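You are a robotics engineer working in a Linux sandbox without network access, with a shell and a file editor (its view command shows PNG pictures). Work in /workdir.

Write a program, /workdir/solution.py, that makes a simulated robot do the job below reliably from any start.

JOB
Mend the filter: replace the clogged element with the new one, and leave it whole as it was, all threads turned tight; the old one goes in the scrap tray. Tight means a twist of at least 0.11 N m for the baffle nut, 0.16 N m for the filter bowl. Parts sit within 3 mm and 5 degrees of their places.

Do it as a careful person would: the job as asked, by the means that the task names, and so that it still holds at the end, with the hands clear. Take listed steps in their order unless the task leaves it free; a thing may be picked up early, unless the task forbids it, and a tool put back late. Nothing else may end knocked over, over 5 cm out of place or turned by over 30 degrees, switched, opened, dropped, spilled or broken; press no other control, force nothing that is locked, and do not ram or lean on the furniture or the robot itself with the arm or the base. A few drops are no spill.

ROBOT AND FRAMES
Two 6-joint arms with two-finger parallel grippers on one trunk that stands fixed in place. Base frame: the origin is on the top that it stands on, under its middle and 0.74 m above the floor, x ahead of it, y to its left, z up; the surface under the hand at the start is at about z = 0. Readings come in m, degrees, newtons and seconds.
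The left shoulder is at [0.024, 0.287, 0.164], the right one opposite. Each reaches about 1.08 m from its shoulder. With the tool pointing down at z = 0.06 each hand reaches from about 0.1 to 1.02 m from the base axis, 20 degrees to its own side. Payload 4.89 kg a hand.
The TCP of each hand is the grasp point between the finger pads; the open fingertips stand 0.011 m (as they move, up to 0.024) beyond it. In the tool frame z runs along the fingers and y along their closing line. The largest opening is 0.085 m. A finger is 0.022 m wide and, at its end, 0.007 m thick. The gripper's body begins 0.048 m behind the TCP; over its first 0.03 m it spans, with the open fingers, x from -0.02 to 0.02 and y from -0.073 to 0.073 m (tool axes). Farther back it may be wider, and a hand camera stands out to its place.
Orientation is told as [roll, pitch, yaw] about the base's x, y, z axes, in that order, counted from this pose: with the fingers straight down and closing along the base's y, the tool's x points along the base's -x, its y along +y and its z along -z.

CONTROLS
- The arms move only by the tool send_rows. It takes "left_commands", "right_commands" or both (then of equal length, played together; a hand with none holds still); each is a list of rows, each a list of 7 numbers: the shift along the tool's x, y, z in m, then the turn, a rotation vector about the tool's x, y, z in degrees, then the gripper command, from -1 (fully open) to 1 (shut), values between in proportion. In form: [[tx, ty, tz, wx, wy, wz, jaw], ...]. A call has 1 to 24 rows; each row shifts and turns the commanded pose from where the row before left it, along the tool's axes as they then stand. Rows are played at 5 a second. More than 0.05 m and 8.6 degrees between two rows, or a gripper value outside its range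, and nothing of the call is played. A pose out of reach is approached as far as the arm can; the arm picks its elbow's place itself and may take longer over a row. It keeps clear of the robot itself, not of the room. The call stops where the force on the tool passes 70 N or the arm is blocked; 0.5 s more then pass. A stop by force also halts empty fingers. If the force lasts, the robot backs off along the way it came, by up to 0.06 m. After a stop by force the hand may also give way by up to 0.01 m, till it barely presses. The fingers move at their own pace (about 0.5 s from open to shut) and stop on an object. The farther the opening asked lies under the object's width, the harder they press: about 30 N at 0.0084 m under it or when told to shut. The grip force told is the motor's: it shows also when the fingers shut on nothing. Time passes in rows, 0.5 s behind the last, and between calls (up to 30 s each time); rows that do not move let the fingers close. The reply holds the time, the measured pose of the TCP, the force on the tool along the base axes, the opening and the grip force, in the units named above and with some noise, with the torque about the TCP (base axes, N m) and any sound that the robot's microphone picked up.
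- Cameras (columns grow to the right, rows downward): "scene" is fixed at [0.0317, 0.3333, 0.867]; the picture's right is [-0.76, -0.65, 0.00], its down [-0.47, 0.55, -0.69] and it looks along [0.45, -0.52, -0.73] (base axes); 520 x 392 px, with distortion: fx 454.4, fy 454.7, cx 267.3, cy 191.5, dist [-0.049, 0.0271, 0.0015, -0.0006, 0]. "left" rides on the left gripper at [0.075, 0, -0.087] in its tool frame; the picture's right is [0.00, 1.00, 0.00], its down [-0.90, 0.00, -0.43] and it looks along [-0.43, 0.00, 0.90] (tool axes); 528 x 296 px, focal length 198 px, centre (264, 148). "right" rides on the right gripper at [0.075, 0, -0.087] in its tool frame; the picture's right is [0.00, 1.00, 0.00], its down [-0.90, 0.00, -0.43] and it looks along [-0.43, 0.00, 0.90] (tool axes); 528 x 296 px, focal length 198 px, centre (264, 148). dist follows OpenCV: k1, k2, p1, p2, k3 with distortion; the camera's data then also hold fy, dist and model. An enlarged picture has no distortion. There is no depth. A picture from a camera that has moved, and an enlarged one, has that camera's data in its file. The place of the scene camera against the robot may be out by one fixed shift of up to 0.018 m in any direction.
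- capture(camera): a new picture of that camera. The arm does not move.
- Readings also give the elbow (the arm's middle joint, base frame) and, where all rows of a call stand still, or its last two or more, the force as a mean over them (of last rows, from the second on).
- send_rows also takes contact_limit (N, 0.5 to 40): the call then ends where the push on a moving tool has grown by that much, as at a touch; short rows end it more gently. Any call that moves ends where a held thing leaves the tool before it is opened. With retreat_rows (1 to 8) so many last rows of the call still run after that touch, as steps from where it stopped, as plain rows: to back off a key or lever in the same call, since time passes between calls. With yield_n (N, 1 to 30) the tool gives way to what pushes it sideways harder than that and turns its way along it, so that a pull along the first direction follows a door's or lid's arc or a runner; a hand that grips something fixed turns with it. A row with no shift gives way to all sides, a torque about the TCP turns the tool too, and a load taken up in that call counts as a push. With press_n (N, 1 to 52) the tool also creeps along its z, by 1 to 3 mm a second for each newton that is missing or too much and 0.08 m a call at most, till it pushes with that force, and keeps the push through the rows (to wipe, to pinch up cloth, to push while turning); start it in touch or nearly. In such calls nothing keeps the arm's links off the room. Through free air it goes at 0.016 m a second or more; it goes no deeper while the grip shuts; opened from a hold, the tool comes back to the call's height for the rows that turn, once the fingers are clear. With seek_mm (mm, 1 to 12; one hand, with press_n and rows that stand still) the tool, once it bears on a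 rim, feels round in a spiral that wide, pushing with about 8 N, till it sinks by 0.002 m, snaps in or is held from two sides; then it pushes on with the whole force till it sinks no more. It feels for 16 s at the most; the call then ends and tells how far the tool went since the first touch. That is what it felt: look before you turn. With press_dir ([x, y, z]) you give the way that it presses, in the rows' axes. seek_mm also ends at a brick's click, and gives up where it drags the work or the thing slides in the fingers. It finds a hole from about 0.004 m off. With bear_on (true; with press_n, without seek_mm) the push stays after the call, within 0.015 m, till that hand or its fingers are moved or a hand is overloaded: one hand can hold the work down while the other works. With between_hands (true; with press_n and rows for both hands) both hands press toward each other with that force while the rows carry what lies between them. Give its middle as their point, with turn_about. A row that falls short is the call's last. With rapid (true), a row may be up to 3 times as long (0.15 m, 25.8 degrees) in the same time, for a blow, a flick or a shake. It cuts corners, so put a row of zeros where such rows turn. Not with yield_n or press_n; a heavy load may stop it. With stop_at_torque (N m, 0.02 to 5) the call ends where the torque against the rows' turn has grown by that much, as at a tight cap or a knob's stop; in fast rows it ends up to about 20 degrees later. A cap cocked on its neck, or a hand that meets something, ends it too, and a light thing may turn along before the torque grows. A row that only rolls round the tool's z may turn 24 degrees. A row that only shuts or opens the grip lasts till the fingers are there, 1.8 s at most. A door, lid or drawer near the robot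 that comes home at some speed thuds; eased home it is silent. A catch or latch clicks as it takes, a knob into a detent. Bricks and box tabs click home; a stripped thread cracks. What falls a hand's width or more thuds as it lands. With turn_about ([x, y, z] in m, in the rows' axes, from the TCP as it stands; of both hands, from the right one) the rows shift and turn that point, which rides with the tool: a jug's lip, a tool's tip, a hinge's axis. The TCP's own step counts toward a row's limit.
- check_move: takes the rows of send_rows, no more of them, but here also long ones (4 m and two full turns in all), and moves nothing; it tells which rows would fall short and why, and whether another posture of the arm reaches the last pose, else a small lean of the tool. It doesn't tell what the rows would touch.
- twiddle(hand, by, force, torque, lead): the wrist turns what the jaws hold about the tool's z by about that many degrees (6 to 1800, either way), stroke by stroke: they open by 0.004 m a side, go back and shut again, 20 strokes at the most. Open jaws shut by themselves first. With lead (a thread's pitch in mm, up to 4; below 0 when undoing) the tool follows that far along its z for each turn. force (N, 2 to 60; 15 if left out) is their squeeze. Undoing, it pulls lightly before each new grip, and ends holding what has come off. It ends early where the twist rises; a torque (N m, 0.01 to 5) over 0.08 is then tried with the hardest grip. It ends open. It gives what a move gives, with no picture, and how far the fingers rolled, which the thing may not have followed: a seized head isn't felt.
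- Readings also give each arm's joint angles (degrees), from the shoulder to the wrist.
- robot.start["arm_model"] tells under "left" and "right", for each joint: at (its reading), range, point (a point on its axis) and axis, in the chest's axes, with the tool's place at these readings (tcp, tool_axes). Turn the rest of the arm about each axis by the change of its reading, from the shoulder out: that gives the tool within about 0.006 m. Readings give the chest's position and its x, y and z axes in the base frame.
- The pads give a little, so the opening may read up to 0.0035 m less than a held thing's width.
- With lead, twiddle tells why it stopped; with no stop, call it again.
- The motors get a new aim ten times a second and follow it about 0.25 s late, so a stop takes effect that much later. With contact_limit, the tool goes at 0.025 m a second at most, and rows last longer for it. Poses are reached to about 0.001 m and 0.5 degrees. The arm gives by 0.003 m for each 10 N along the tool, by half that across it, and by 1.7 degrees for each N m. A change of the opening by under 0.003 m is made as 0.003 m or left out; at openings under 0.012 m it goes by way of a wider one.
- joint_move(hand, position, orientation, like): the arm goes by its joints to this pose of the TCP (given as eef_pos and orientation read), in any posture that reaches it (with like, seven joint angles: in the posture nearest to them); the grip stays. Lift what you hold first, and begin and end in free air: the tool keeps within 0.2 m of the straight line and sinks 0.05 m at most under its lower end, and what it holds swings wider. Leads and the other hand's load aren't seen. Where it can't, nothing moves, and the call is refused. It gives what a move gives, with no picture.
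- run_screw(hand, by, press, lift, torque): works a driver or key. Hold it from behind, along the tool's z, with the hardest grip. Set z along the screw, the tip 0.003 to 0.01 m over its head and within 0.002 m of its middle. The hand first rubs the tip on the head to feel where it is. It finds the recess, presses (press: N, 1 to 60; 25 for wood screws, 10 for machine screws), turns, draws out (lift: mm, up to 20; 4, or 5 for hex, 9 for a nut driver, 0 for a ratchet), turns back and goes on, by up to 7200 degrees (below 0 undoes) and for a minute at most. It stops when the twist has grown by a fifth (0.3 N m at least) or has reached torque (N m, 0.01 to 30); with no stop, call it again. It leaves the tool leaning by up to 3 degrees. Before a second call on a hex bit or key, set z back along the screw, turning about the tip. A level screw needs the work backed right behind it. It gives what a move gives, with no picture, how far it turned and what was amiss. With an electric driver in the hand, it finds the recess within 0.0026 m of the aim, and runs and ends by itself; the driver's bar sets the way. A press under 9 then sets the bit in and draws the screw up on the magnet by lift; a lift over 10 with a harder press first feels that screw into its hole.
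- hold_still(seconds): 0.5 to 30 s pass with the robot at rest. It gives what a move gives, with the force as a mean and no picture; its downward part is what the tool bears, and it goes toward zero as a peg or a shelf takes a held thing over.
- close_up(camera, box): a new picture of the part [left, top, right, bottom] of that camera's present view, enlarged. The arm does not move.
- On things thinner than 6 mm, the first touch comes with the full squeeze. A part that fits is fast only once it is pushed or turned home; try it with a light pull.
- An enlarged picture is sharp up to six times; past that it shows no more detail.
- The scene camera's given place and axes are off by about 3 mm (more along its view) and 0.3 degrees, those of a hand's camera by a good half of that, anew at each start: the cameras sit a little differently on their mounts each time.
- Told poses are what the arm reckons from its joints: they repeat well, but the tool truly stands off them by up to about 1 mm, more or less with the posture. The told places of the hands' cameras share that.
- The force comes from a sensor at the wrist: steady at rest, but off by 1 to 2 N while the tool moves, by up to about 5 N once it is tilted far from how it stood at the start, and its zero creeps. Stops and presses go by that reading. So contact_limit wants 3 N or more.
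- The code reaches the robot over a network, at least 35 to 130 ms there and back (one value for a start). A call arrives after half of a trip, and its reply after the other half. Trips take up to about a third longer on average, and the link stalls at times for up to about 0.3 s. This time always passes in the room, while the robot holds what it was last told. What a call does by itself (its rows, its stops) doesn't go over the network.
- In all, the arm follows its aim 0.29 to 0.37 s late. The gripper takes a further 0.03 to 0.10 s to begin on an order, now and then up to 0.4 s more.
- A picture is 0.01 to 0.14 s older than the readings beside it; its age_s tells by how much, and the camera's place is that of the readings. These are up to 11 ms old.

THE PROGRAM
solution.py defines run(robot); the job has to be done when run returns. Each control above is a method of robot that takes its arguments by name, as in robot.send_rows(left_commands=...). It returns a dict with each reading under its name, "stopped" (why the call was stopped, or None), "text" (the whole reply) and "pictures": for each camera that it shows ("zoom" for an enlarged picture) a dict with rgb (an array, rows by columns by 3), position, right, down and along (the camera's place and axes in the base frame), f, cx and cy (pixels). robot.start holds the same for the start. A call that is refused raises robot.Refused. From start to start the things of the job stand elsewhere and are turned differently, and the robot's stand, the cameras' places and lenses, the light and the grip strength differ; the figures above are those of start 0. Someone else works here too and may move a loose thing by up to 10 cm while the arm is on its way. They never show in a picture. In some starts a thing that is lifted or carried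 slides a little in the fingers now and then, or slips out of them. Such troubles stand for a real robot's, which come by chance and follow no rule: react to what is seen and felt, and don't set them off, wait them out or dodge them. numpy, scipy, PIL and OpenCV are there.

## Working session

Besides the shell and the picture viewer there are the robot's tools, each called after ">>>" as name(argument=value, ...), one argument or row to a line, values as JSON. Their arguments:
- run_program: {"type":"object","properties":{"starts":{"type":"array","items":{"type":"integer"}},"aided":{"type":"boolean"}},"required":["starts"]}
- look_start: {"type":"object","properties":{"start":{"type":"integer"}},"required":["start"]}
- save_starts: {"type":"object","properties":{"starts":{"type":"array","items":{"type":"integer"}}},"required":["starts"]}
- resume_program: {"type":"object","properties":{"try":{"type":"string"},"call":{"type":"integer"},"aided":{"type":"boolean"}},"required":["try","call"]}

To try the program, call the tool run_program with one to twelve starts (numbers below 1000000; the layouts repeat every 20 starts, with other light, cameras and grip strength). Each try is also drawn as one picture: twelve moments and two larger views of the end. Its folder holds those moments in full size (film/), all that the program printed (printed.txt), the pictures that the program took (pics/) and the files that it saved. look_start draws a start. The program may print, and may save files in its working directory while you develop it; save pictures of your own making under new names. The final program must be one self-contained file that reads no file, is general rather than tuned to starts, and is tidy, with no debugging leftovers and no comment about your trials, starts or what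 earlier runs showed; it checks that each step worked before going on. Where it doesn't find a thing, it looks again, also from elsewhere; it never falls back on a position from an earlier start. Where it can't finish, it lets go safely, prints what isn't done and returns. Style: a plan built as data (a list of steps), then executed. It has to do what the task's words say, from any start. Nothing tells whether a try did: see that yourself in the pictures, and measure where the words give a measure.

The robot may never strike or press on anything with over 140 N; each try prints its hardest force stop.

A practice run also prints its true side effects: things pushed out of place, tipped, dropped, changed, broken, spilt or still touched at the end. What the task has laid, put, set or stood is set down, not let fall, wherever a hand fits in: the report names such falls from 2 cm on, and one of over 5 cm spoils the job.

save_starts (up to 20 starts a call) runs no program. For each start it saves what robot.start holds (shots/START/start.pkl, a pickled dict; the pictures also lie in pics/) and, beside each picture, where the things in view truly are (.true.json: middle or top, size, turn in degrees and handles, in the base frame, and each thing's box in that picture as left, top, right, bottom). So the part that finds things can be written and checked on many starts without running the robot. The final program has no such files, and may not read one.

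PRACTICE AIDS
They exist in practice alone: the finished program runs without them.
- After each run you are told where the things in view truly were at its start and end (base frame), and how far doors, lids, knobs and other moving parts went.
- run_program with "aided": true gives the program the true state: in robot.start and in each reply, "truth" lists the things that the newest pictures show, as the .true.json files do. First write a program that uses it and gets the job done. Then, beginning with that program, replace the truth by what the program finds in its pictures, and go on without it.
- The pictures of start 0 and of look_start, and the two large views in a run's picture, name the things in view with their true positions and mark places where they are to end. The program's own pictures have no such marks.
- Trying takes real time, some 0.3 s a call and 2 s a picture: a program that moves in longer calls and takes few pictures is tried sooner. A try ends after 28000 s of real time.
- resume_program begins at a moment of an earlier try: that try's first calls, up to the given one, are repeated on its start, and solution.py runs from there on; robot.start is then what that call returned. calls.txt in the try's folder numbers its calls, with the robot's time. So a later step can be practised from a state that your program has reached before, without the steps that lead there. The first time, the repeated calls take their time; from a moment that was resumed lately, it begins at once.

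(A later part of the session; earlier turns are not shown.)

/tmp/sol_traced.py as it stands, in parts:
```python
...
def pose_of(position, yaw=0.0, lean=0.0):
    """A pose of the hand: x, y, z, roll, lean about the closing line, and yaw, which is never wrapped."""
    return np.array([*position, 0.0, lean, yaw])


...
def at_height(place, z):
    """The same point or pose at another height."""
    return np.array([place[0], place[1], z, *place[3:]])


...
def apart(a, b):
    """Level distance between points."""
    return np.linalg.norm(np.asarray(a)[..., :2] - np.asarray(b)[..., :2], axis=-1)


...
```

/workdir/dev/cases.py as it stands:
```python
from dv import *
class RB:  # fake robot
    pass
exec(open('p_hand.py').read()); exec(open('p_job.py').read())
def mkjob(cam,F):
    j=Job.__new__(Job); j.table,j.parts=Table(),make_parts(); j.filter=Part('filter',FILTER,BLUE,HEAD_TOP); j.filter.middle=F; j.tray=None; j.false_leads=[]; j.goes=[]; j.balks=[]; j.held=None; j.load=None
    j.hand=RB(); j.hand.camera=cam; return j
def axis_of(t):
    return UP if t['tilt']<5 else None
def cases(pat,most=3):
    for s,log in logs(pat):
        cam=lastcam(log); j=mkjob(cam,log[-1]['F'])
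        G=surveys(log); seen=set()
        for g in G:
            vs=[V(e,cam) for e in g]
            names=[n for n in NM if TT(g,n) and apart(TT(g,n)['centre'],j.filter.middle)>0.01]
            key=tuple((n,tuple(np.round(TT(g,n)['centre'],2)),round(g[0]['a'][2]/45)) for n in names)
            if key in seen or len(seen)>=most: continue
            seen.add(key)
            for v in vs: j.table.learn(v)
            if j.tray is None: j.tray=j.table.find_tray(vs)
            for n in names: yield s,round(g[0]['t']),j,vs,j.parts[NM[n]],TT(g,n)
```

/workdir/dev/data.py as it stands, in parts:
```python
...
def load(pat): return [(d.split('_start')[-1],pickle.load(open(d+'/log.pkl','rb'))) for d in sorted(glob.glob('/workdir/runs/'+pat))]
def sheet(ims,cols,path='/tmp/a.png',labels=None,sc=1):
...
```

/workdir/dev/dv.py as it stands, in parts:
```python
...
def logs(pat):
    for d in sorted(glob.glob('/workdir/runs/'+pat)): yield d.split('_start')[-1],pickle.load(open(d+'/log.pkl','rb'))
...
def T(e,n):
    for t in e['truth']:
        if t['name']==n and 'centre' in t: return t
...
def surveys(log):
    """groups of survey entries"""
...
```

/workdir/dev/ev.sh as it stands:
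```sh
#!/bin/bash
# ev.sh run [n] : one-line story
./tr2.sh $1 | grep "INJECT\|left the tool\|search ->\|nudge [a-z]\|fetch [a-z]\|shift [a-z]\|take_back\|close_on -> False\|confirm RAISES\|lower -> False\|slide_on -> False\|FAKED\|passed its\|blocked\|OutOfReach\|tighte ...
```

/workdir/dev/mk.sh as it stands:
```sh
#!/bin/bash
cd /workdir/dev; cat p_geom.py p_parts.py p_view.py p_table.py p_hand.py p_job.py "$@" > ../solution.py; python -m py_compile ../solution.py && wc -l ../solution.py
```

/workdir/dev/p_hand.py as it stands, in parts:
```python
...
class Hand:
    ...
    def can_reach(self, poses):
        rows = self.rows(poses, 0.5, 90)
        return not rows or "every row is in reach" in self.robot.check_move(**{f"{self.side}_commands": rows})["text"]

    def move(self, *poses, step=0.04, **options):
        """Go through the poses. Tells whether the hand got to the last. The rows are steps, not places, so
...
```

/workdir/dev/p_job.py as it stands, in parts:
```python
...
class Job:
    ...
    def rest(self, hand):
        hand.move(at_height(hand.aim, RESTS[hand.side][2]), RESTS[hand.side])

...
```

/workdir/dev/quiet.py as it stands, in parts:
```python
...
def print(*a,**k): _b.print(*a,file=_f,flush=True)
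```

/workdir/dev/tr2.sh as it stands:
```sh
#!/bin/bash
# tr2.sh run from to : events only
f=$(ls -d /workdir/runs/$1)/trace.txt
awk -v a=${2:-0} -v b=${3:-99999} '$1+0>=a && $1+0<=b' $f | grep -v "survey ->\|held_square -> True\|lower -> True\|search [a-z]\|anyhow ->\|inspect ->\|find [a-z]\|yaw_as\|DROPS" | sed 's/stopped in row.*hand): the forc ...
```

>>> run_program(
  starts=[130,136,101,150,151,152,153,154,155,156,157,158],
  aided=true,
)

```text
start 130: the program ran to its end; ended at 1297 s after 566 calls; force stops 0; side effects: none; picture: runs/037_start130/film.png
truly, at the start (base frame, m): new element middle [0.28, -0.129, 0.018], turned 62.0 degrees; filter bowl middle [0.298, -0.05, 0.081], turned -90.0 degrees; bowl guard middle [0.298, -0.05, 0.065], turned -90.0 degrees; scrap tray top [0.134, 0.066, 0.004], turned -101.0 degrees; filter leaflet middle [0.487, -0.018, 0.133], turned -92.0 degrees; pallet leaflet middle [0.576, -0.5, 0.133], turned -90.0 degrees
truly, at the end (base frame, m): filter bowl middle [0.298, -0.05, 0.081], turned 164.0 degrees; bowl guard middle [0.298, -0.05, 0.065], turned -90.0 degrees; clogged element middle [0.135, 0.066, 0.022], turned -116.0 degrees; scrap tray top [0.134, 0.066, 0.004], turned -101.0 degrees; filter leaflet middle [0.487, -0.018, 0.133], turned -92.0 degrees; scrap tray middle [0.134, 0.066, 0.015], turned -101.0 degrees; pallet plate middle [0.268, -0.3, 0.022], turned -86.0 degrees
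The filter is mended.

start 136: the program ran to its end; ended at 1317 s after 600 calls; force stops 0; side effects: none; picture: runs/037_start136/film.png
truly, at the start (base frame, m): new element middle [0.195, -0.09, 0.018], turned 132.0 degrees; filter bowl middle [0.298, -0.1, 0.081], turned -90.0 degrees; bowl guard middle [0.298, -0.1, 0.065], turned -90.0 degrees; scrap tray top [0.198, 0.086, 0.004], turned -88.0 degrees; filter leaflet middle [0.55, 0.023, 0.133], turned -92.0 degrees; pallet leaflet middle [0.577, -0.55, 0.133], turned -90.0 degrees; pallet plate middle [0.268, -0.35, 0.022], turned -86.0 degrees
truly, at the end (base frame, m): filter bowl middle [0.298, -0.1, 0.081], turned -124.0 degrees; bowl guard middle [0.298, -0.1, 0.065], turned -89.0 degrees; clogged element middle [0.2, 0.085, 0.022], turned -90.0 degrees; scrap tray top [0.198, 0.086, 0.004], turned -88.0 degrees; filter leaflet middle [0.55, 0.023, 0.133], turned -92.0 degrees; scrap tray middle [0.198, 0.086, 0.015], turned -88.0 degrees; pallet plate middle [0.268, -0.35, 0.022], turned -86.0 degrees
The filter is mended.

start 101: the program ran to its end; ended at 1394 s after 694 calls; force stops 0; side effects: none; picture: runs/037_start101/film.png
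truly, at the start (base frame, m): new element middle [0.26, -0.125, 0.018], turned -101.0 degrees; filter bowl middle [0.348, -0.1, 0.081], turned -90.0 degrees; bowl guard middle [0.348, -0.1, 0.065], turned -90.0 degrees; scrap tray top [0.309, 0.121, 0.004], turned -65.0 degrees; pallet leaflet middle [0.627, -0.55, 0.133], turned -90.0 degrees; filter leaflet middle [0.539, -0.071, 0.133], turned -92.0 degrees; scrap tray middle [0.309, 0.121, 0.015], turned -65.0 degrees
truly, at the end (base frame, m): filter bowl middle [0.348, -0.1, 0.081], turned -84.0 degrees; bowl guard middle [0.348, -0.1, 0.065], turned -150.0 degrees; clogged element middle [0.308, 0.121, 0.022], turned -166.0 degrees; scrap tray top [0.309, 0.121, 0.004], turned -65.0 degrees; filter leaflet middle [0.563, -0.08, 0.133], turned -100.0 degrees; scrap tray middle [0.309, 0.121, 0.015], turned -65.0 degrees; pallet plate middle [0.318, -0.35, 0.022], turned -86.0 degrees
The filter is mended.

start 150: the program ran to its end; ended at 2069 s after 1268 calls; force stops 0; side effects: none; picture: runs/037_start150/film.png
truly, at the start (base frame, m): new element middle [0.28, -0.129, 0.018], turned 62.0 degrees; filter bowl middle [0.298, -0.05, 0.081], turned -90.0 degrees; bowl guard middle [0.298, -0.05, 0.065], turned -90.0 degrees; scrap tray top [0.134, 0.066, 0.004], turned -101.0 degrees; filter leaflet middle [0.487, -0.018, 0.133], turned -92.0 degrees; pallet leaflet middle [0.577, -0.5, 0.133], turned -90.0 degrees; pallet plate middle [0.268, -0.3, 0.022], turned -86.0 degrees
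truly, at the end (base frame, m): new element middle [0.298, -0.05, 0.063], turned 151.0 degrees; filter bowl middle [0.298, -0.05, 0.081], turned -13.0 degrees; bowl guard middle [0.298, -0.05, 0.065], turned 150.0 degrees; clogged element middle [0.133, 0.065, 0.022], turned -169.0 degrees; scrap tray top [0.134, 0.066, 0.004], turned -101.0 degrees; filter leaflet middle [0.487, -0.018, 0.133], turned -92.0 degrees; scrap tray middle [0.134, 0.066, 0.015], turned -101.0 degrees; pallet plate middle [0.268, -0.3, 0.022], turned -86.0 degrees
The filter is mended.

start 151: the program ran to its end; ended at 1483 s after 765 calls; force stops 0; side effects: none; picture: runs/037_start151/film.png
truly, at the start (base frame, m): new element middle [0.238, -0.071, 0.018], turned 97.0 degrees; filter bowl middle [0.348, 0.0, 0.081], turned -90.0 degrees; bowl guard middle [0.348, 0.0, 0.065], turned -90.0 degrees; scrap tray top [0.381, 0.191, 0.004], turned -87.0 degrees; filter leaflet middle [0.577, 0.05, 0.133], turned -81.0 degrees; pallet leaflet middle [0.627, -0.45, 0.133], turned -90.0 degrees; pallet plate middle [0.318, -0.25, 0.022], turned -86.0 degrees; scrap tray middle [0.381, 0.191, 0.015], turned -87.0 degrees
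truly, at the end (base frame, m): filter bowl middle [0.348, 0.0, 0.081], turned 118.0 degrees; bowl guard middle [0.348, 0.0, 0.065], turned -90.0 degrees; clogged element middle [0.378, 0.19, 0.022], turned 167.0 degrees; scrap tray top [0.381, 0.191, 0.004], turned -87.0 degrees; filter leaflet middle [0.577, 0.05, 0.133], turned -81.0 degrees; scrap tray middle [0.381, 0.191, 0.015], turned -87.0 degrees; pallet plate middle [0.318, -0.25, 0.022], turned -86.0 degrees
The filter is mended.

start 152: the program ran to its end; ended at 1247 s after 574 calls; force stops 0; side effects: none; picture: runs/037_start152/film.png
truly, at the start (base frame, m): new element middle [0.235, -0.092, 0.018], turned 55.0 degrees; filter bowl middle [0.348, 0.0, 0.081], turned -90.0 degrees; bowl guard middle [0.348, 0.0, 0.065], turned -90.0 degrees; scrap tray top [0.259, 0.171, 0.004], turned -102.0 degrees; filter leaflet middle [0.577, 0.102, 0.133], turned -89.0 degrees; pallet leaflet middle [0.627, -0.45, 0.133], turned -90.0 degrees; pallet plate middle [0.318, -0.25, 0.022], turned -86.0 degrees
truly, at the end (base frame, m): filter bowl middle [0.348, 0.0, 0.081], turned -102.0 degrees; bowl guard middle [0.348, 0.0, 0.065], turned -150.0 degrees; clogged element middle [0.259, 0.168, 0.022], turned -30.0 degrees; scrap tray top [0.259, 0.171, 0.004], turned -102.0 degrees; filter leaflet middle [0.577, 0.102, 0.133], turned -89.0 degrees; scrap tray middle [0.259, 0.171, 0.015], turned -102.0 degrees; pallet plate middle [0.318, -0.25, 0.022], turned -86.0 degrees
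The filter is mended.

start 153: the program ran to its end; ended at 2382 s after 1729 calls; force stops 0; side effects: none; picture: runs/037_start153/film.png
truly, at the start (base frame, m): new element middle [0.277, -0.137, 0.018], turned 135.0 degrees; filter bowl middle [0.298, -0.05, 0.081], turned -90.0 degrees; bowl guard middle [0.298, -0.05, 0.065], turned -90.0 degrees; scrap tray top [0.267, 0.105, 0.004], turned -109.0 degrees; filter leaflet middle [0.499, 0.076, 0.133], turned -95.0 degrees; pallet leaflet middle [0.576, -0.5, 0.133], turned -90.0 degrees; scrap tray middle [0.267, 0.105, 0.015], turned -109.0 degrees
truly, at the end (base frame, m): filter bowl middle [0.298, -0.05, 0.081], turned -95.0 degrees; bowl guard middle [0.298, -0.05, 0.065], turned -90.0 degrees; clogged element middle [0.267, 0.103, 0.022], turned 0.0 degrees; scrap tray top [0.267, 0.105, 0.004], turned -109.0 degrees; filter leaflet middle [0.499, 0.076, 0.133], turned -95.0 degrees; scrap tray middle [0.267, 0.105, 0.015], turned -109.0 degrees; pallet plate middle [0.267, -0.303, 0.022], turned -87.0 degrees
The filter is mended.

start 154: the program ran to its end; ended at 1031 s after 604 calls; force stops 0; side effects: none; picture: runs/037_start154/film.png
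truly, at the start (base frame, m): new element middle [0.235, -0.14, 0.018], turned -164.0 degrees; filter bowl middle [0.298, 0.0, 0.081], turned -90.0 degrees; bowl guard middle [0.298, 0.0, 0.065], turned -90.0 degrees; scrap tray top [0.188, 0.131, 0.004], turned -129.0 degrees; filter leaflet middle [0.525, 0.113, 0.133], turned -75.0 degrees; pallet leaflet middle [0.577, -0.45, 0.133], turned -90.0 degrees; pallet plate middle [0.268, -0.25, 0.022], turned -86.0 degrees
truly, at the end (base frame, m): baffle nut middle [0.403, -0.136, 0.008], turned 91.0 degrees; filter bowl middle [0.335, -0.12, 0.045], turned -89.0 degrees; bowl guard middle [0.245, -0.121, 0.029], turned -180.0 degrees; clogged element middle [0.189, 0.133, 0.022], turned -120.0 degrees; scrap tray top [0.188, 0.131, 0.004], turned -129.0 degrees; filter leaflet middle [0.525, 0.113, 0.133], turned -75.0 degrees; scrap tray middle [0.188, 0.131, 0.015], turned -129.0 degrees; pallet plate middle [0.268, -0.25, 0.022], turned -86.0 degrees
Stopped: the new element is nowhere to be seen. Not done: fit the new element; screw the baffle nut on tight; screw the bowl on tight; put the guard back.

start 155: the program ran to its end; ended at 1349 s after 665 calls; force stops 0; side effects: none; picture: runs/037_start155/film.png
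truly, at the start (base frame, m): new element middle [0.391, -0.227, 0.018], turned 39.0 degrees; filter bowl middle [0.348, -0.15, 0.081], turned -90.0 degrees; bowl guard middle [0.348, -0.15, 0.065], turned -90.0 degrees; scrap tray top [0.181, -0.114, 0.004], turned 64.0 degrees; pallet leaflet middle [0.626, -0.6, 0.133], turned -90.0 degrees; pallet plate middle [0.318, -0.4, 0.022], turned -86.0 degrees; filter leaflet middle [0.633, -0.07, 0.133], turned -91.0 degrees; pallet foot middle [0.248, -0.56, 0.021], turned -90.0 degrees; pallet foot middle [0.248, -0.64, 0.021], turned -90.0 degrees; scrap tray middle [0.181, -0.114, 0.015], turned 64.0 degrees
truly, at the end (base frame, m): new element middle [0.347, -0.15, 0.063], turned 127.0 degrees; filter bowl middle [0.348, -0.15, 0.081], turned 16.0 degrees; bowl guard middle [0.348, -0.15, 0.065], turned 31.0 degrees; clogged element middle [0.174, -0.111, 0.022], turned -30.0 degrees; scrap tray top [0.174, -0.112, 0.004], turned 64.0 degrees; scrap tray middle [0.174, -0.112, 0.015], turned 64.0 degrees; filter leaflet middle [0.633, -0.07, 0.133], turned -91.0 degrees; pallet plate middle [0.318, -0.4, 0.022], turned -86.0 degrees
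The filter is mended.

start 156: the program ran to its end; ended at 1388 s after 649 calls; force stops 0; side effects: none; picture: runs/037_start156/film.png
truly, at the start (base frame, m): new element middle [0.195, -0.09, 0.018], turned 132.0 degrees; filter bowl middle [0.298, -0.1, 0.081], turned -90.0 degrees; bowl guard middle [0.298, -0.1, 0.065], turned -90.0 degrees; scrap tray top [0.198, 0.086, 0.004], turned -88.0 degrees; filter leaflet middle [0.55, 0.023, 0.133], turned -92.0 degrees; pallet leaflet middle [0.577, -0.55, 0.133], turned -90.0 degrees; pallet plate middle [0.268, -0.35, 0.022], turned -86.0 degrees
truly, at the end (base frame, m): filter bowl middle [0.298, -0.1, 0.081], turned -84.0 degrees; bowl guard middle [0.298, -0.1, 0.065], turned -29.0 degrees; clogged element middle [0.199, 0.086, 0.022], turned -90.0 degrees; scrap tray top [0.198, 0.086, 0.004], turned -88.0 degrees; filter leaflet middle [0.55, 0.023, 0.133], turned -92.0 degrees; scrap tray middle [0.198, 0.086, 0.015], turned -88.0 degrees; pallet plate middle [0.268, -0.35, 0.022], turned -86.0 degrees
The filter is mended.

start 157: the program ran to its end; ended at 577 s after 666 calls; force stops 0; side effects: clogged element was dropped, not set down; picture: runs/037_start157/film.png
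truly, at the start (base frame, m): new element middle [0.216, -0.192, 0.018], turned -71.0 degrees; filter bowl middle [0.248, -0.1, 0.081], turned -90.0 degrees; bowl guard middle [0.248, -0.1, 0.065], turned -90.0 degrees; scrap tray top [0.103, -0.17, 0.004], turned 92.0 degrees; pallet leaflet middle [0.526, -0.55, 0.133], turned -90.0 degrees; filter leaflet middle [0.47, -0.089, 0.133], turned -100.0 degrees; pallet plate middle [0.218, -0.35, 0.022], turned -86.0 degrees
truly, at the end (base frame, m): new element middle [0.216, -0.192, 0.018], turned -71.0 degrees; baffle nut middle [0.265, 0.11, 0.008], turned 123.0 degrees; filter bowl middle [0.155, 0.08, 0.045], turned -81.0 degrees; bowl guard middle [0.236, 0.026, 0.029], turned -90.0 degrees; clogged element middle [0.274, -0.006, 0.018], turned -90.0 degrees; filter leaflet middle [0.47, -0.089, 0.133], turned -100.0 degrees; scrap tray middle [0.103, -0.17, 0.015], turned 92.0 degrees
Stopped: the hand can't get there with the old element. Not done: put the clogged element in the scrap tray; fit the new element; screw the baffle nut on tight; screw the bowl on tight; put the guard back.

start 158: the program ran to its end; ended at 1363 s after 631 calls; force stops 0; side effects: none; picture: runs/037_start158/film.png
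truly, at the start (base frame, m): new element middle [0.218, -0.151, 0.018], turned -13.0 degrees; filter bowl middle [0.298, -0.05, 0.081], turned -90.0 degrees; bowl guard middle [0.298, -0.05, 0.065], turned -90.0 degrees; scrap tray top [0.307, 0.105, 0.004], turned -61.0 degrees; pallet leaflet middle [0.577, -0.5, 0.133], turned -90.0 degrees; filter leaflet middle [0.532, -0.039, 0.133], turned -98.0 degrees; pallet plate middle [0.268, -0.3, 0.022], turned -86.0 degrees; scrap tray middle [0.307, 0.105, 0.015], turned -61.0 degrees
truly, at the end (base frame, m): filter bowl middle [0.298, -0.05, 0.081], turned -165.0 degrees; bowl guard middle [0.298, -0.05, 0.065], turned -90.0 degrees; clogged element middle [0.306, 0.106, 0.022], turned -60.0 degrees; scrap tray top [0.307, 0.105, 0.004], turned -61.0 degrees; filter leaflet middle [0.532, -0.039, 0.133], turned -98.0 degrees; scrap tray middle [0.307, 0.105, 0.015], turned -61.0 degrees; pallet plate middle [0.268, -0.3, 0.022], turned -86.0 degrees
The filter is mended.
```

```bash
cd /workdir/dev; grep -h "DRIFT" ../runs/036_*/trace.txt | awk '{s=$0; gsub(/[\[\]]/," ",s); split(s,a," "); if (a[3]*a[3]+a[4]*a[4]+a[5]*a[5]>9) print}'; for s in 154 157 150 153 101 155; do echo "== $s $(./ev.sh 037_start$s 40)"; done; ./tr2.sh 037_start157 480 600
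```

```text
1119.2   DRIFT [-0.8 -1.  -9.1] snap_home {'step': 0.002, 'contact_limit': 25}
1121.7   DRIFT [0.1 0.6 8.5] draw_back {'step': 0.015}
== 154 481 INJnut, take_off) [0.414, -0.150, 0.098] 0.0|538 [0.402 -0.136 0.007] 0/0|602 INJnew element, put_on) [0.207, -0.009, 0.119]|683 None|760 None|760 shift guard|871 None|947 None|1026 None|
== 157 539 FAKED tray move|540 approach RAISES OutOfReach the hand cant get t|540 carry_out RAISES OutOfReach the hand cant get |
== 150 247 INJbowl, take_off) [0.246, -0.024, 0.171] 0.0|300 [0.216 -0.045 0.025] 94/95|324 x|381 [0.216 -0.043 0.024] 93/93|404 x|462 [0.216 -0.043 0.024] 93/93|462 nudge bowl|543 [0.215 -0.068 0.023] 89/90|567 x|621 [0.216 -0.066 0.024] 90/90|639 x|696 [0.216 -0.065 0.023] 89/90|696 nudge bowl|768 [0.214 -0.040 0.024] 90/90|1037 INJnut, take_off) [0.297, 0.056, 0.133] 0.0|1096 [0.296 0.040 0.008] 0/0|1118 INJold element, scrap) [0.265, -0.027, 0.152]|1165 [0.242 0.124 0.015] 89/90|1282 SLIP [0.325, 0.190, 0.081] [0.3, -0.3, -1.7]|1327 [0.288 0.197 0.015] 89/90|1512 cf!|1564 [0.296 0.041 0.007] 0/0|1899 pick_up RAISES OutOfReach faked|1899 fetch guard|1905 shift guard|1955 [0.165 -0.085 0.029] 0/0|
== 153 287 INJbowl, take_off) [0.277, -0.097, 0.172] 0.0|359 [0.067 -0.212 0.024] 89/90|778 INJnut, take_off) [0.270, -0.028, 0.138] 0.0|835 [0.116 0.110 0.007] 180/180|923 cf!|975 [0.136 0.089 0.013] 110/111|1088 FAKED tray move|1196 cf!|1248 [0.312 -0.212 0.014] 90/90|1261 cf!|1317 [0.312 -0.212 0.014] 90/90|1338 x|1393 [0.312 -0.212 0.014] 90/90|1393 nudge new element|1463 [0.326 -0.233 0.014] 90/90|1484 x|1538 [0.326 -0.233 0.014] 90/90|1560 x|1618 [0.326 -0.233 0.013] 90/90|1618 nudge new element|1691 [0.314 -0.211 0.013] 90/90|1715 x|1770 [0.314 -0.211 0.014] 89/90|2074 pick_up RAISES OutOfReach faked|2074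 fetch bowl|2082 shift bowl|2137 [0.381 -0.211 0.045] 0/0|
== 101 557 INJold element, scrap) [0.341, -0.063, 0.150] |614 [0.624 0.150 0.014] 90/90|751 pick_up RAISES OutOfReach faked|751 fetch new element|759 shift new element|810 [0.259 -0.120 0.02] 0/0|925 INJnut, put_on) [0.191, -0.088, 0.105] 0.0|977 [0.174 -0.088 0.007] 0/0|
== 155 98 INJguard, take_off) [0.272, -0.093, 0.149] 0.0|148 [0.250 -0.166 0.027] 90/90|327 INJbowl, take_off) [0.327, -0.119, 0.172] 0.0|378 [0.333 -0.120 0.108] 48/48|671 FAKED tray move|774 cf!|823 [0.313 -0.246 0.017] 0/0|895 INJnut, put_on) [0.436, -0.060, 0.079] 0.0|949 [0.430 -0.044 0.008] 0/0|
 503.3 twiddle -575.0 -540.0 it has come off its thread and is still held [0.2475, -0.1, 0.1222] [0.2, -0.8, -171.5] 0.024
 504.4 park
 505.5 measure_load -> True [-0.6 0. 22.6] [-0. 0. -1.] err [-1.3 -0.1 -1.7] tilt 1/0 q 0.72
 515.5 approach -> ([0.2645 0.1097 0.0301 0. -0. 30.] 0.038) 
 518.7 STOP send_rows touch [0.2649, 0.1105, 0.029] [0.0, 0.4, 1.3]
 521.9 confirm -> [0.2645 0.1105 0.0075] err [-0.5 0.5 -0.5] tilt 0/0 q 0.68
 521.9 carry_out scrap scrapped old element
 521.9 pick_up old element
 527.5 approach -> ([0.2478 -0.1001 0.085 0. 0. 0.] 0.044) 
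 538.1 close_on -> True 
 539.8 FAKED tray move
 540.8 measure_load -> True [0.2 0. 22.5] [-0. -0. -1.] err [0.2 0.1 0.] tilt 0/0 q 0.67
 540.8 noreach# 1 right hand would fall short: row 7, 8, 9, 10, 11, 12, 13, 14, 15 (row 7: joint 6 at its end (1 is at the shoulde
 540.8 noreach# 11 right hand would fall short: row 5, 6, 7, 8, 9, 10, 11, 12, 13, 14 (row 5: the arm would meet the robot's body;
 540.8 noreach# 21 right hand would fall short: row 7, 8, 9, 10, 11, 12, 13, 14 (row 7: joint 6 at its end (1 is at the shoulder);
 540.8 noreach# 31 right hand would fall short: row 13, 14, 15 (row 13: the arm would meet the robot's body; short by 0.003 m and 
 540.8 noreach# 41 right hand would fall short: row 5, 6, 7, 8, 9, 10, 11, 12, 13, 14 (row 5: the arm would meet the robot's body;
 540.8 noreach# 51 right hand would fall short: row 9, 10, 11 (row 9: the arm would meet the robot's body; short by 0.008 m and 0.
 540.8 noreach# 61 right hand would fall short: row 17 (row 17: the arm would meet the robot's body; short by 0.014 m and 0.0 degr
 540.8 noreach# 71 right hand would fall short: row 6, 16, 17 (row 6: the arm would meet the robot's body; short by 0.008 m and 0.
 540.8 noreach# 81 right hand would fall short: row 14 (row 14: the arm would meet the robot's body; short by 0.025 m and 0.0 degr
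 540.8 noreach# 91 right hand would fall short: row 12 (row 12: the arm would meet the robot's body; short by 0.014 m and 0.0 degr
 540.8 noreach# 101 right hand would fall short: row 6, 7, 8, 9, 10, 11, 12, 13, 14 (row 6: the arm would meet the robot's body; s
 540.8 noreach# 111 right hand would fall short: row 7, 8, 9, 11, 12, 13 (row 7: joint 6 at its end (1 is at the shoulder); short 
 540.8 noreach# 121 right hand would fall short: row 7, 8, 9, 10, 11, 12, 13, 14 (row 7: joint 6 at its end (1 is at the shoulder)
 540.8 noreach# 131 right hand would fall short: row 9, 10, 11, 12, 13 (row 9: the arm would meet the robot's body; short by 0.0 m
 540.8 noreach# 141 right hand would fall short: row 13, 14, 15 (row 13: the arm would meet the robot's body; short by 0.013 m and
 540.8 noreach# 151 right hand would fall short: row 15 (row 15: the arm would meet the robot's body; short by 0.014 m and 0.0 deg
 540.8 noreach# 161 right hand would fall short: row 13, 14, 15 (row 13: the arm would meet the robot's body; short by 0.014 m and
 540.8 noreach# 171 right hand would fall short: row 10, 11, 12 (row 10: the arm would meet the robot's body; short by 0.032 m and
 540.8 noreach# 181 right hand would fall short: row 7, 8, 9, 10, 11, 12, 13, 14 (row 7: joint 6 at its end (1 is at the shoulder)
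 540.8 noreach# 191 right hand would fall short: row 7, 8, 9, 10, 11, 12 (row 7: the arm would meet the robot's body; short by 0.0
 540.8 noreach# 201 right hand would fall short: row 12, 13, 14 (row 12: the arm would meet the robot's body; short by 0.052 m and
 540.8 noreach# 211 right hand would fall short: row 12 (row 12: the arm would meet the robot's body; short by 0.017 m and 0.0 deg
 540.8 noreach# 221 right hand would fall short: row 16 (row 16: the arm would meet the robot's body; short by 0.025 m and 0.0 deg
 540.8 noreach# 231 right hand would fall short: row 11, 12, 13, 14, 15 (row 11: the arm would meet the robot's body; short by 0.0
 540.8 noreach# 241 right hand would fall short: row 8, 9, 10, 11, 12, 13, 14, 15 (row 8: the arm would meet the robot's body; sho
 540.8 noreach# 251 right hand would fall short: row 11, 12, 13, 14, 15, 16 (row 11: the arm would meet the robot's body; short by
 540.8 noreach# 261 right hand would fall short: row 9, 10, 11, 12 (row 9: the arm would meet the robot's body; short by 0.025 m a
 540.8 noreach# 271 right hand would fall short: row 14, 15, 16 (row 14: the arm would meet the robot's body; short by 0.023 m and
 540.8 noreach# 281 right hand would fall short: row 6, 7, 8, 9, 10, 11, 12, 13, 14, 15 (row 6: the arm would meet the robot's bod
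 540.8 noreach# 291 right hand would fall short: row 15 (row 15: the arm would meet the robot's body; short by 0.014 m and 0.0 deg
 540.8 noreach# 301 right hand would fall short: row 14 (row 14: the arm would meet the robot's body; short by 0.014 m and 0.0 deg
 540.8 noreach# 311 right hand would fall short: row 6, 7, 8, 9, 10 (row 6: the arm would meet the robot's body; short by 0.009 m 
 540.8 noreach# 321 right hand would fall short: row 13 (row 13: the arm would meet the robot's body; short by 0.024 m and 0.0 deg
 540.8 noreach# 331 right hand would fall short: row 17 (row 17: the arm would meet the robot's body; short by 0.017 m and 0.0 deg
 540.8 noreach# 341 right hand would fall short: row 6, 9, 10, 11, 12, 13, 14, 15, 16, 17 (row 6: the arm would meet the robot's b
 540.8 noreach# 351 right hand would fall short: row 12, 13 (row 12: the arm would meet the robot's body; short by 0.02 m and 0.0 
 540.8 noreach# 361 right hand would fall short: row 10, 11, 12, 13, 14, 15, 16, 17 (row 10: joint 6 at its end (1 is at the shoul
 540.8 noreach# 371 right hand would fall short: row 6, 7, 8, 9, 10 (row 6: the arm would meet the robot's body; short by 0.005 m 
 540.8 noreach# 381 right hand would fall short: row 9, 10, 11 (row 9: the arm would meet the robot's body; short by 0.019 m and 0
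 540.8 noreach# 391 right hand would fall short: row 12, 13, 14 (row 12: the arm would meet the robot's body; short by 0.019 m and
 540.8 noreach# 401 right hand would fall short: row 9, 10, 11, 12, 13, 14, 15 (row 9: the arm would meet the robot's body; short 
 540.8 noreach# 411 right hand would fall short: row 16, 17 (row 16: the arm would meet the robot's body; short by 0.021 m and 0.0
 540.8 noreach# 421 right hand would fall short: row 8, 9, 10, 11, 12, 13, 14, 15, 16, 17 (row 8: the arm would meet the robot's b
 540.8 noreach# 431 right hand would fall short: row 11, 12, 13, 14, 15, 16, 17 (row 11: the arm would meet the robot's body; shor
 540.8 noreach# 441 right hand would fall short: row 8, 9, 10, 11 (row 8: the arm would meet the robot's body; short by 0.008 m an
 540.8 noreach# 451 right hand would fall short: row 7, 8, 9, 10, 11, 12, 13, 14 (row 7: joint 6 at its end (1 is at the shoulder)
 540.8 noreach# 461 right hand would fall short: row 12, 13 (row 12: the arm would meet the robot's body; short by 0.038 m and 0.0
 540.8 noreach# 471 right hand would fall short: row 7, 8, 9, 10, 11, 12, 13, 14, 15, 16 (row 7: the arm would meet the robot's bo
 540.8 approach RAISES OutOfReach the hand can't get there with the old element
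 540.8 carry_out RAISES OutOfReach the hand can't get there with the old element
 540.8 park
 568.8 measure_load -> True [0.2 0. 22.5] [-0. -0. -1.] err [0.2 0.1 -0.] tilt 0/0 q 0.67
 570.7 INJECT ('old element', 'scrap') [0.2793, 0.0137, 0.1164] 0.0
 570.7 approach RAISES Astray 
 570.7 park RAISES Astray 
 577.0 END cpu 19 pics 22
```

View /workdir/runs/037_start154/film.png

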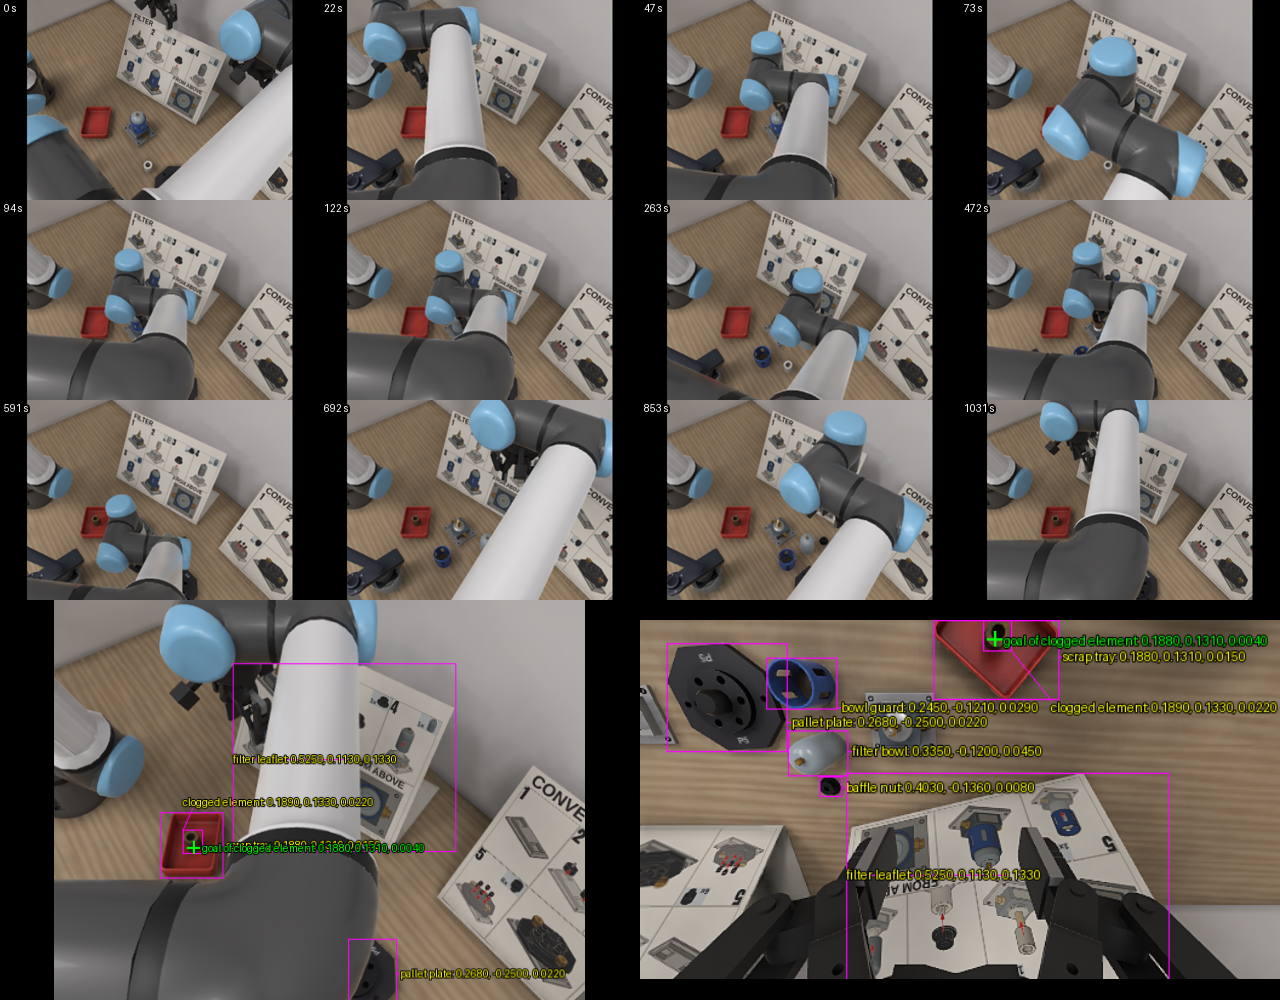

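```bash
cd /workdir/dev; cat > x.py <<'E'
from cases import *
for s,log in logs('037_start154'):
    for e in log:
        t=T(e,'new element')
        if t and e['t']>590: print(round(e['t']),e['tag'],t['centre'],t['tilt'])
    g=[g for g in surveys(log) if g[0]['t']>600][:2]
    sheet([np.asarray(e['zoom']['rgb'],np.uint8) for e in g[0]+g[1][:5]],3)
n=0
for d in sorted(glob.glob('/workdir/runs/0[23]*')):
    try: log=pickle.load(open(d+'/log.pkl','rb'))
    except Exception: continue
    n+=1
    c=[T(e,'scrap tray')['centre'] for e in log if 'truth' in e and T(e,'scrap tray')]
    if c and apart(c[0],c[-1])>0.005: print(d[-13:],c[0],c[-1])
print(n)
E
python x.py
```

```text
598 measure_load [0.235, -0.14, 0.033] 0
600 measure_load [0.235, -0.14, 0.033] 0
615 survey [-0.485, 0.828, 0.015] 90
619 survey [-0.485, 0.828, 0.015] 90
622 survey [-0.485, 0.828, 0.015] 90
626 survey [-0.485, 0.828, 0.015] 90
632 survey [-0.485, 0.828, 0.015] 90
637 survey [-0.485, 0.828, 0.015] 90
643 survey [-0.485, 0.828, 0.015] 90
653 inspect [-0.485, 0.828, 0.015] 90
656 inspect [-0.485, 0.828, 0.015] 90
659 inspect [-0.485, 0.828, 0.015] 90
666 inspect [-0.485, 0.828, 0.015] 90
669 inspect [-0.485, 0.828, 0.015] 90
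672 inspect [-0.485, 0.828, 0.015] 90
678 inspect [-0.485, 0.828, 0.015] 90
681 inspect [-0.485, 0.828, 0.015] 90
684 inspect [-0.485, 0.828, 0.015] 90
693 survey [-0.485, 0.828, 0.015] 90
697 survey [-0.485, 0.828, 0.015] 90
700 survey [-0.485, 0.828, 0.015] 90
704 survey [-0.485, 0.828, 0.015] 90
710 survey [-0.485, 0.828, 0.015] 90
715 survey [-0.485, 0.828, 0.015] 90
720 survey [-0.485, 0.828, 0.015] 90
732 inspect [-0.485, 0.828, 0.015] 90
735 inspect [-0.485, 0.828, 0.015] 90
738 inspect [-0.485, 0.828, 0.015] 90
745 inspect [-0.485, 0.828, 0.015] 90
748 inspect [-0.485, 0.828, 0.015] 90
751 inspect [-0.485, 0.828, 0.015] 90
756 inspect [-0.485, 0.828, 0.015] 90
758 inspect [-0.485, 0.828, 0.015] 90
761 inspect [-0.485, 0.828, 0.015] 90
771 confirm [-0.485, 0.828, 0.015] 90
774 confirm [-0.485, 0.828, 0.015] 90
789 measure_load [-0.485, 0.828, 0.015] 90
803 confirm [-0.485, 0.828, 0.015] 90
810 survey [-0.485, 0.828, 0.015] 90
814 survey [-0.485, 0.828, 0.015] 90
817 survey [-0.485, 0.828, 0.015] 90
822 survey [-0.485, 0.828, 0.015] 90
828 survey [-0.485, 0.828, 0.015] 90
831 survey [-0.485, 0.828, 0.015] 90
841 inspect [-0.485, 0.828, 0.015] 90
844 inspect [-0.485, 0.828, 0.015] 90
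847 inspect [-0.485, 0.828, 0.015] 90
854 inspect [-0.485, 0.828, 0.015] 90
857 inspect [-0.485, 0.828, 0.015] 90
860 inspect [-0.485, 0.828, 0.015] 90
866 inspect [-0.485, 0.828, 0.015] 90
869 inspect [-0.485, 0.828, 0.015] 90
872 inspect [-0.485, 0.828, 0.015] 90
880 survey [-0.485, 0.828, 0.015] 90
884 survey [-0.485, 0.828, 0.015] 90
887 survey [-0.485, 0.828, 0.015] 90
892 survey [-0.485, 0.828, 0.015] 90
898 survey [-0.485, 0.828, 0.015] 90
903 survey [-0.485, 0.828, 0.015] 90
908 survey [-0.485, 0.828, 0.015] 90
918 inspect [-0.485, 0.828, 0.015] 90
921 inspect [-0.485, 0.828, 0.015] 90
924 inspect [-0.485, 0.828, 0.015] 90
931 inspect [-0.485, 0.828, 0.015] 90
934 inspect [-0.485, 0.828, 0.015] 90
937 inspect [-0.485, 0.828, 0.015] 90
943 inspect [-0.485, 0.828, 0.015] 90
945 inspect [-0.485, 0.828, 0.015] 90
948 inspect [-0.485, 0.828, 0.015] 90
957 survey [-0.485, 0.828, 0.015] 90
960 survey [-0.485, 0.828, 0.015] 90
963 survey [-0.485, 0.828, 0.015] 90
968 survey [-0.485, 0.828, 0.015] 90
974 survey [-0.485, 0.828, 0.015] 90
979 survey [-0.485, 0.828, 0.015] 90
984 survey [-0.485, 0.828, 0.015] 90
995 inspect [-0.485, 0.828, 0.015] 90
998 inspect [-0.485, 0.828, 0.015] 90
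1001 inspect [-0.485, 0.828, 0.015] 90
1008 inspect [-0.485, 0.828, 0.015] 90
1011 inspect [-0.485, 0.828, 0.015] 90
1014 inspect [-0.485, 0.828, 0.015] 90
1020 inspect [-0.485, 0.828, 0.015] 90
1023 inspect [-0.485, 0.828, 0.015] 90
1026 inspect [-0.485, 0.828, 0.015] 90
s/028_start90 [0.134, 0.066, 0.015] [0.394, 0.136, 0.015]
s/028_start92 [0.259, 0.171, 0.015] [0.268, 0.161, 0.015]
s/029_start88 [0.144, 0.053, 0.015] [0.139, 0.054, 0.015]
/030_start103 [0.314, 0.211, 0.015] [0.306, 0.216, 0.015]
/037_start155 [0.181, -0.114, 0.015] [0.174, -0.112, 0.015]
118
```

View /tmp/a.png

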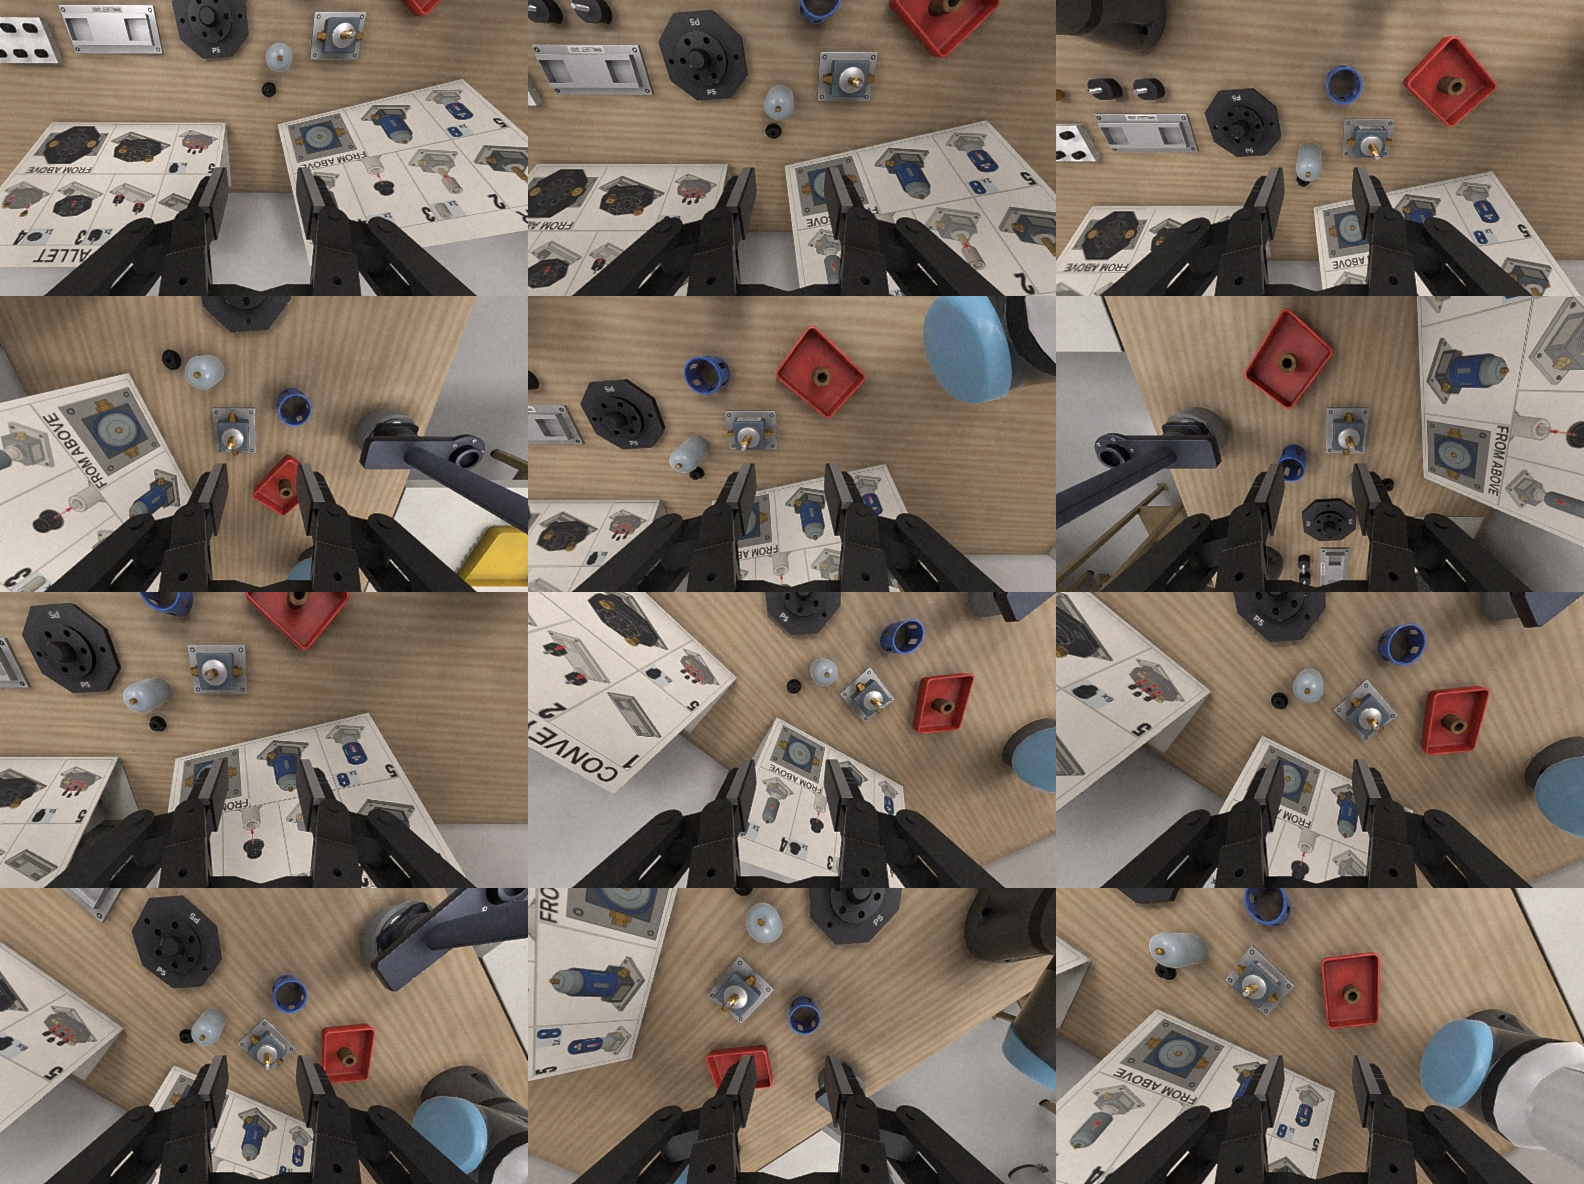

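```bash
cd /workdir/dev; cat > probe.py <<'E'


def run(robot):
    job = Job(robot)
    job.rest(job.idle_hand)
    for k in range(2):
        hand = job.hand
        hand.move(at_height(hand.aim, 0.42), pose_of((0.3, 0.0, 0.42)), pose_of((0.28, 0.0, 0.25)))
        print(hand.side, 'columns y = 0.25 .. -0.30')
        for x in (0.04, 0.07, 0.10, 0.13):
            line = ''
            for y in np.arange(0.25, -0.31, -0.05):
                n = 0
                for yaw in (-180, -120, -60, 0, 60, 120, 180):
                    a = pose_of((0.28, 0, 0.25), yaw)
                    n += hand.can_reach([a, pose_of((0.2, y, 0.12), yaw), pose_of((x, y, 0.09), yaw), pose_of((x, y, 0.044), yaw)])
                line += f' {n}'
            print(x, line)
        job.rest(hand)
        job.hand, job.idle_hand = job.idle_hand, job.hand
E
./mk.sh probe.py; python - <<'E'
import json,glob,pickle
import numpy as np
rows=[]
for s in range(20):
    T={}
    for f in glob.glob(f'/workdir/shots/{s}/**/*.true.json',recursive=True):
        d=json.load(open(f)); d=d if isinstance(d,list) else d.get('things',d)
        for t in d:
            if 'centre' in t: T[t['name']]=t['centre']
    F=np.array(T.get('filter bowl',[np.nan]*3)); 
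    def rel(n):
        if n not in T: return '-'
        v=np.array(T[n])-F; return f"{T[n][:2]} d {np.hypot(*v[:2]):.2f} b {np.degrees(np.arctan2(v[1],v[0])):.0f}"
    print(s,F[:2],'tray',rel('scrap tray'),'new',rel('new element'))
E
```

```text
1344 ../solution.py
0 [ 0.348 -0.1  ] tray [0.335, 0.103] d 0.20 b 94 new [0.287, -0.059] d 0.07 b 146
1 [ 0.348 -0.1  ] tray [0.309, 0.121] d 0.22 b 100 new [0.26, -0.125] d 0.09 b -164
2 [0.348 0.   ] tray - new [0.337, -0.08] d 0.08 b -98
3 [0.348 0.05 ] tray [0.314, 0.212] d 0.17 b 102 new [0.369, -0.033] d 0.09 b -76
4 [ 0.298 -0.05 ] tray [0.29, 0.158] d 0.21 b 92 new [0.357, -0.122] d 0.09 b -51
5 [ 0.348 -0.05 ] tray - new [0.31, -0.116] d 0.08 b -120
6 [0.348 0.05 ] tray - new [0.204, -0.042] d 0.17 b -147
7 [ 0.298 -0.05 ] tray [0.263, 0.162] d 0.21 b 99 new [0.239, -0.183] d 0.15 b -114
8 [ 0.298 -0.05 ] tray - new [0.322, 0.015] d 0.07 b 70
9 [ 0.348 -0.05 ] tray - new [0.304, -0.117] d 0.08 b -123
10 [ 0.298 -0.05 ] tray - new [0.28, -0.129] d 0.08 b -103
11 [0.348 0.   ] tray [0.381, 0.191] d 0.19 b 80 new [0.238, -0.071] d 0.13 b -147
12 [0.348 0.   ] tray - new [0.235, -0.092] d 0.15 b -141
13 [ 0.298 -0.05 ] tray [0.267, 0.105] d 0.16 b 101 new [0.277, -0.137] d 0.09 b -104
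14 [0.298 0.   ] tray - new [0.235, -0.14] d 0.15 b -114
15 [ 0.348 -0.15 ] tray [0.181, -0.114] d 0.17 b 168 new [0.391, -0.226] d 0.09 b -60
16 [ 0.298 -0.1  ] tray - new [0.195, -0.09] d 0.10 b 174
17 [ 0.248 -0.1  ] tray - new [0.216, -0.192] d 0.10 b -109
18 [ 0.298 -0.05 ] tray [0.307, 0.105] d 0.16 b 87 new [0.218, -0.151] d 0.13 b -128
19 [0.348 0.   ] tray [0.309, 0.18] d 0.18 b 102 new [0.212, 0.021] d 0.14 b 171
```

>>> run_program(
  starts=[17],
  aided=true,
)

```text
start 17: the program ran to its end; ended at 73 s after 677 calls; force stops 0; side effects: none; picture: runs/038_start17/film.png
truly, at the start (base frame, m): new element middle [0.216, -0.192, 0.018], turned -71.0 degrees; filter bowl middle [0.248, -0.1, 0.081], turned -90.0 degrees; bowl guard middle [0.248, -0.1, 0.065], turned -90.0 degrees; scrap tray top [0.103, -0.17, 0.004], turned 92.0 degrees; pallet leaflet middle [0.526, -0.55, 0.133], turned -90.0 degrees; filter leaflet middle [0.47, -0.089, 0.133], turned -100.0 degrees
truly, at the end (base frame, m): new element middle [0.216, -0.192, 0.018], turned -71.0 degrees; filter bowl middle [0.248, -0.1, 0.081], turned -90.0 degrees; bowl guard middle [0.248, -0.1, 0.065], turned -90.0 degrees; scrap tray top [0.103, -0.17, 0.004], turned 92.0 degrees; pallet leaflet middle [0.526, -0.55, 0.133], turned -90.0 degrees
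right columns y = 0.25 .. -0.30
0.04  0 0 0 2 0 0 0 4 5 0 0 0
0.07  0 0 0 5 3 1 4 5 5 0 0 0
0.1  0 0 0 5 3 1 5 5 6 0 0 0
0.13  0 0 2 5 5 5 5 6 6 0 0 0
left columns y = 0.25 .. -0.30
0.04  0 0 5 4 0 0 0 4 0 0 0 0
0.07  0 0 5 5 4 1 3 5 0 0 0 0
0.1  0 0 6 5 5 1 5 5 0 0 0 0
0.13  0 0 6 6 5 5 5 5 1 0 0 0
```

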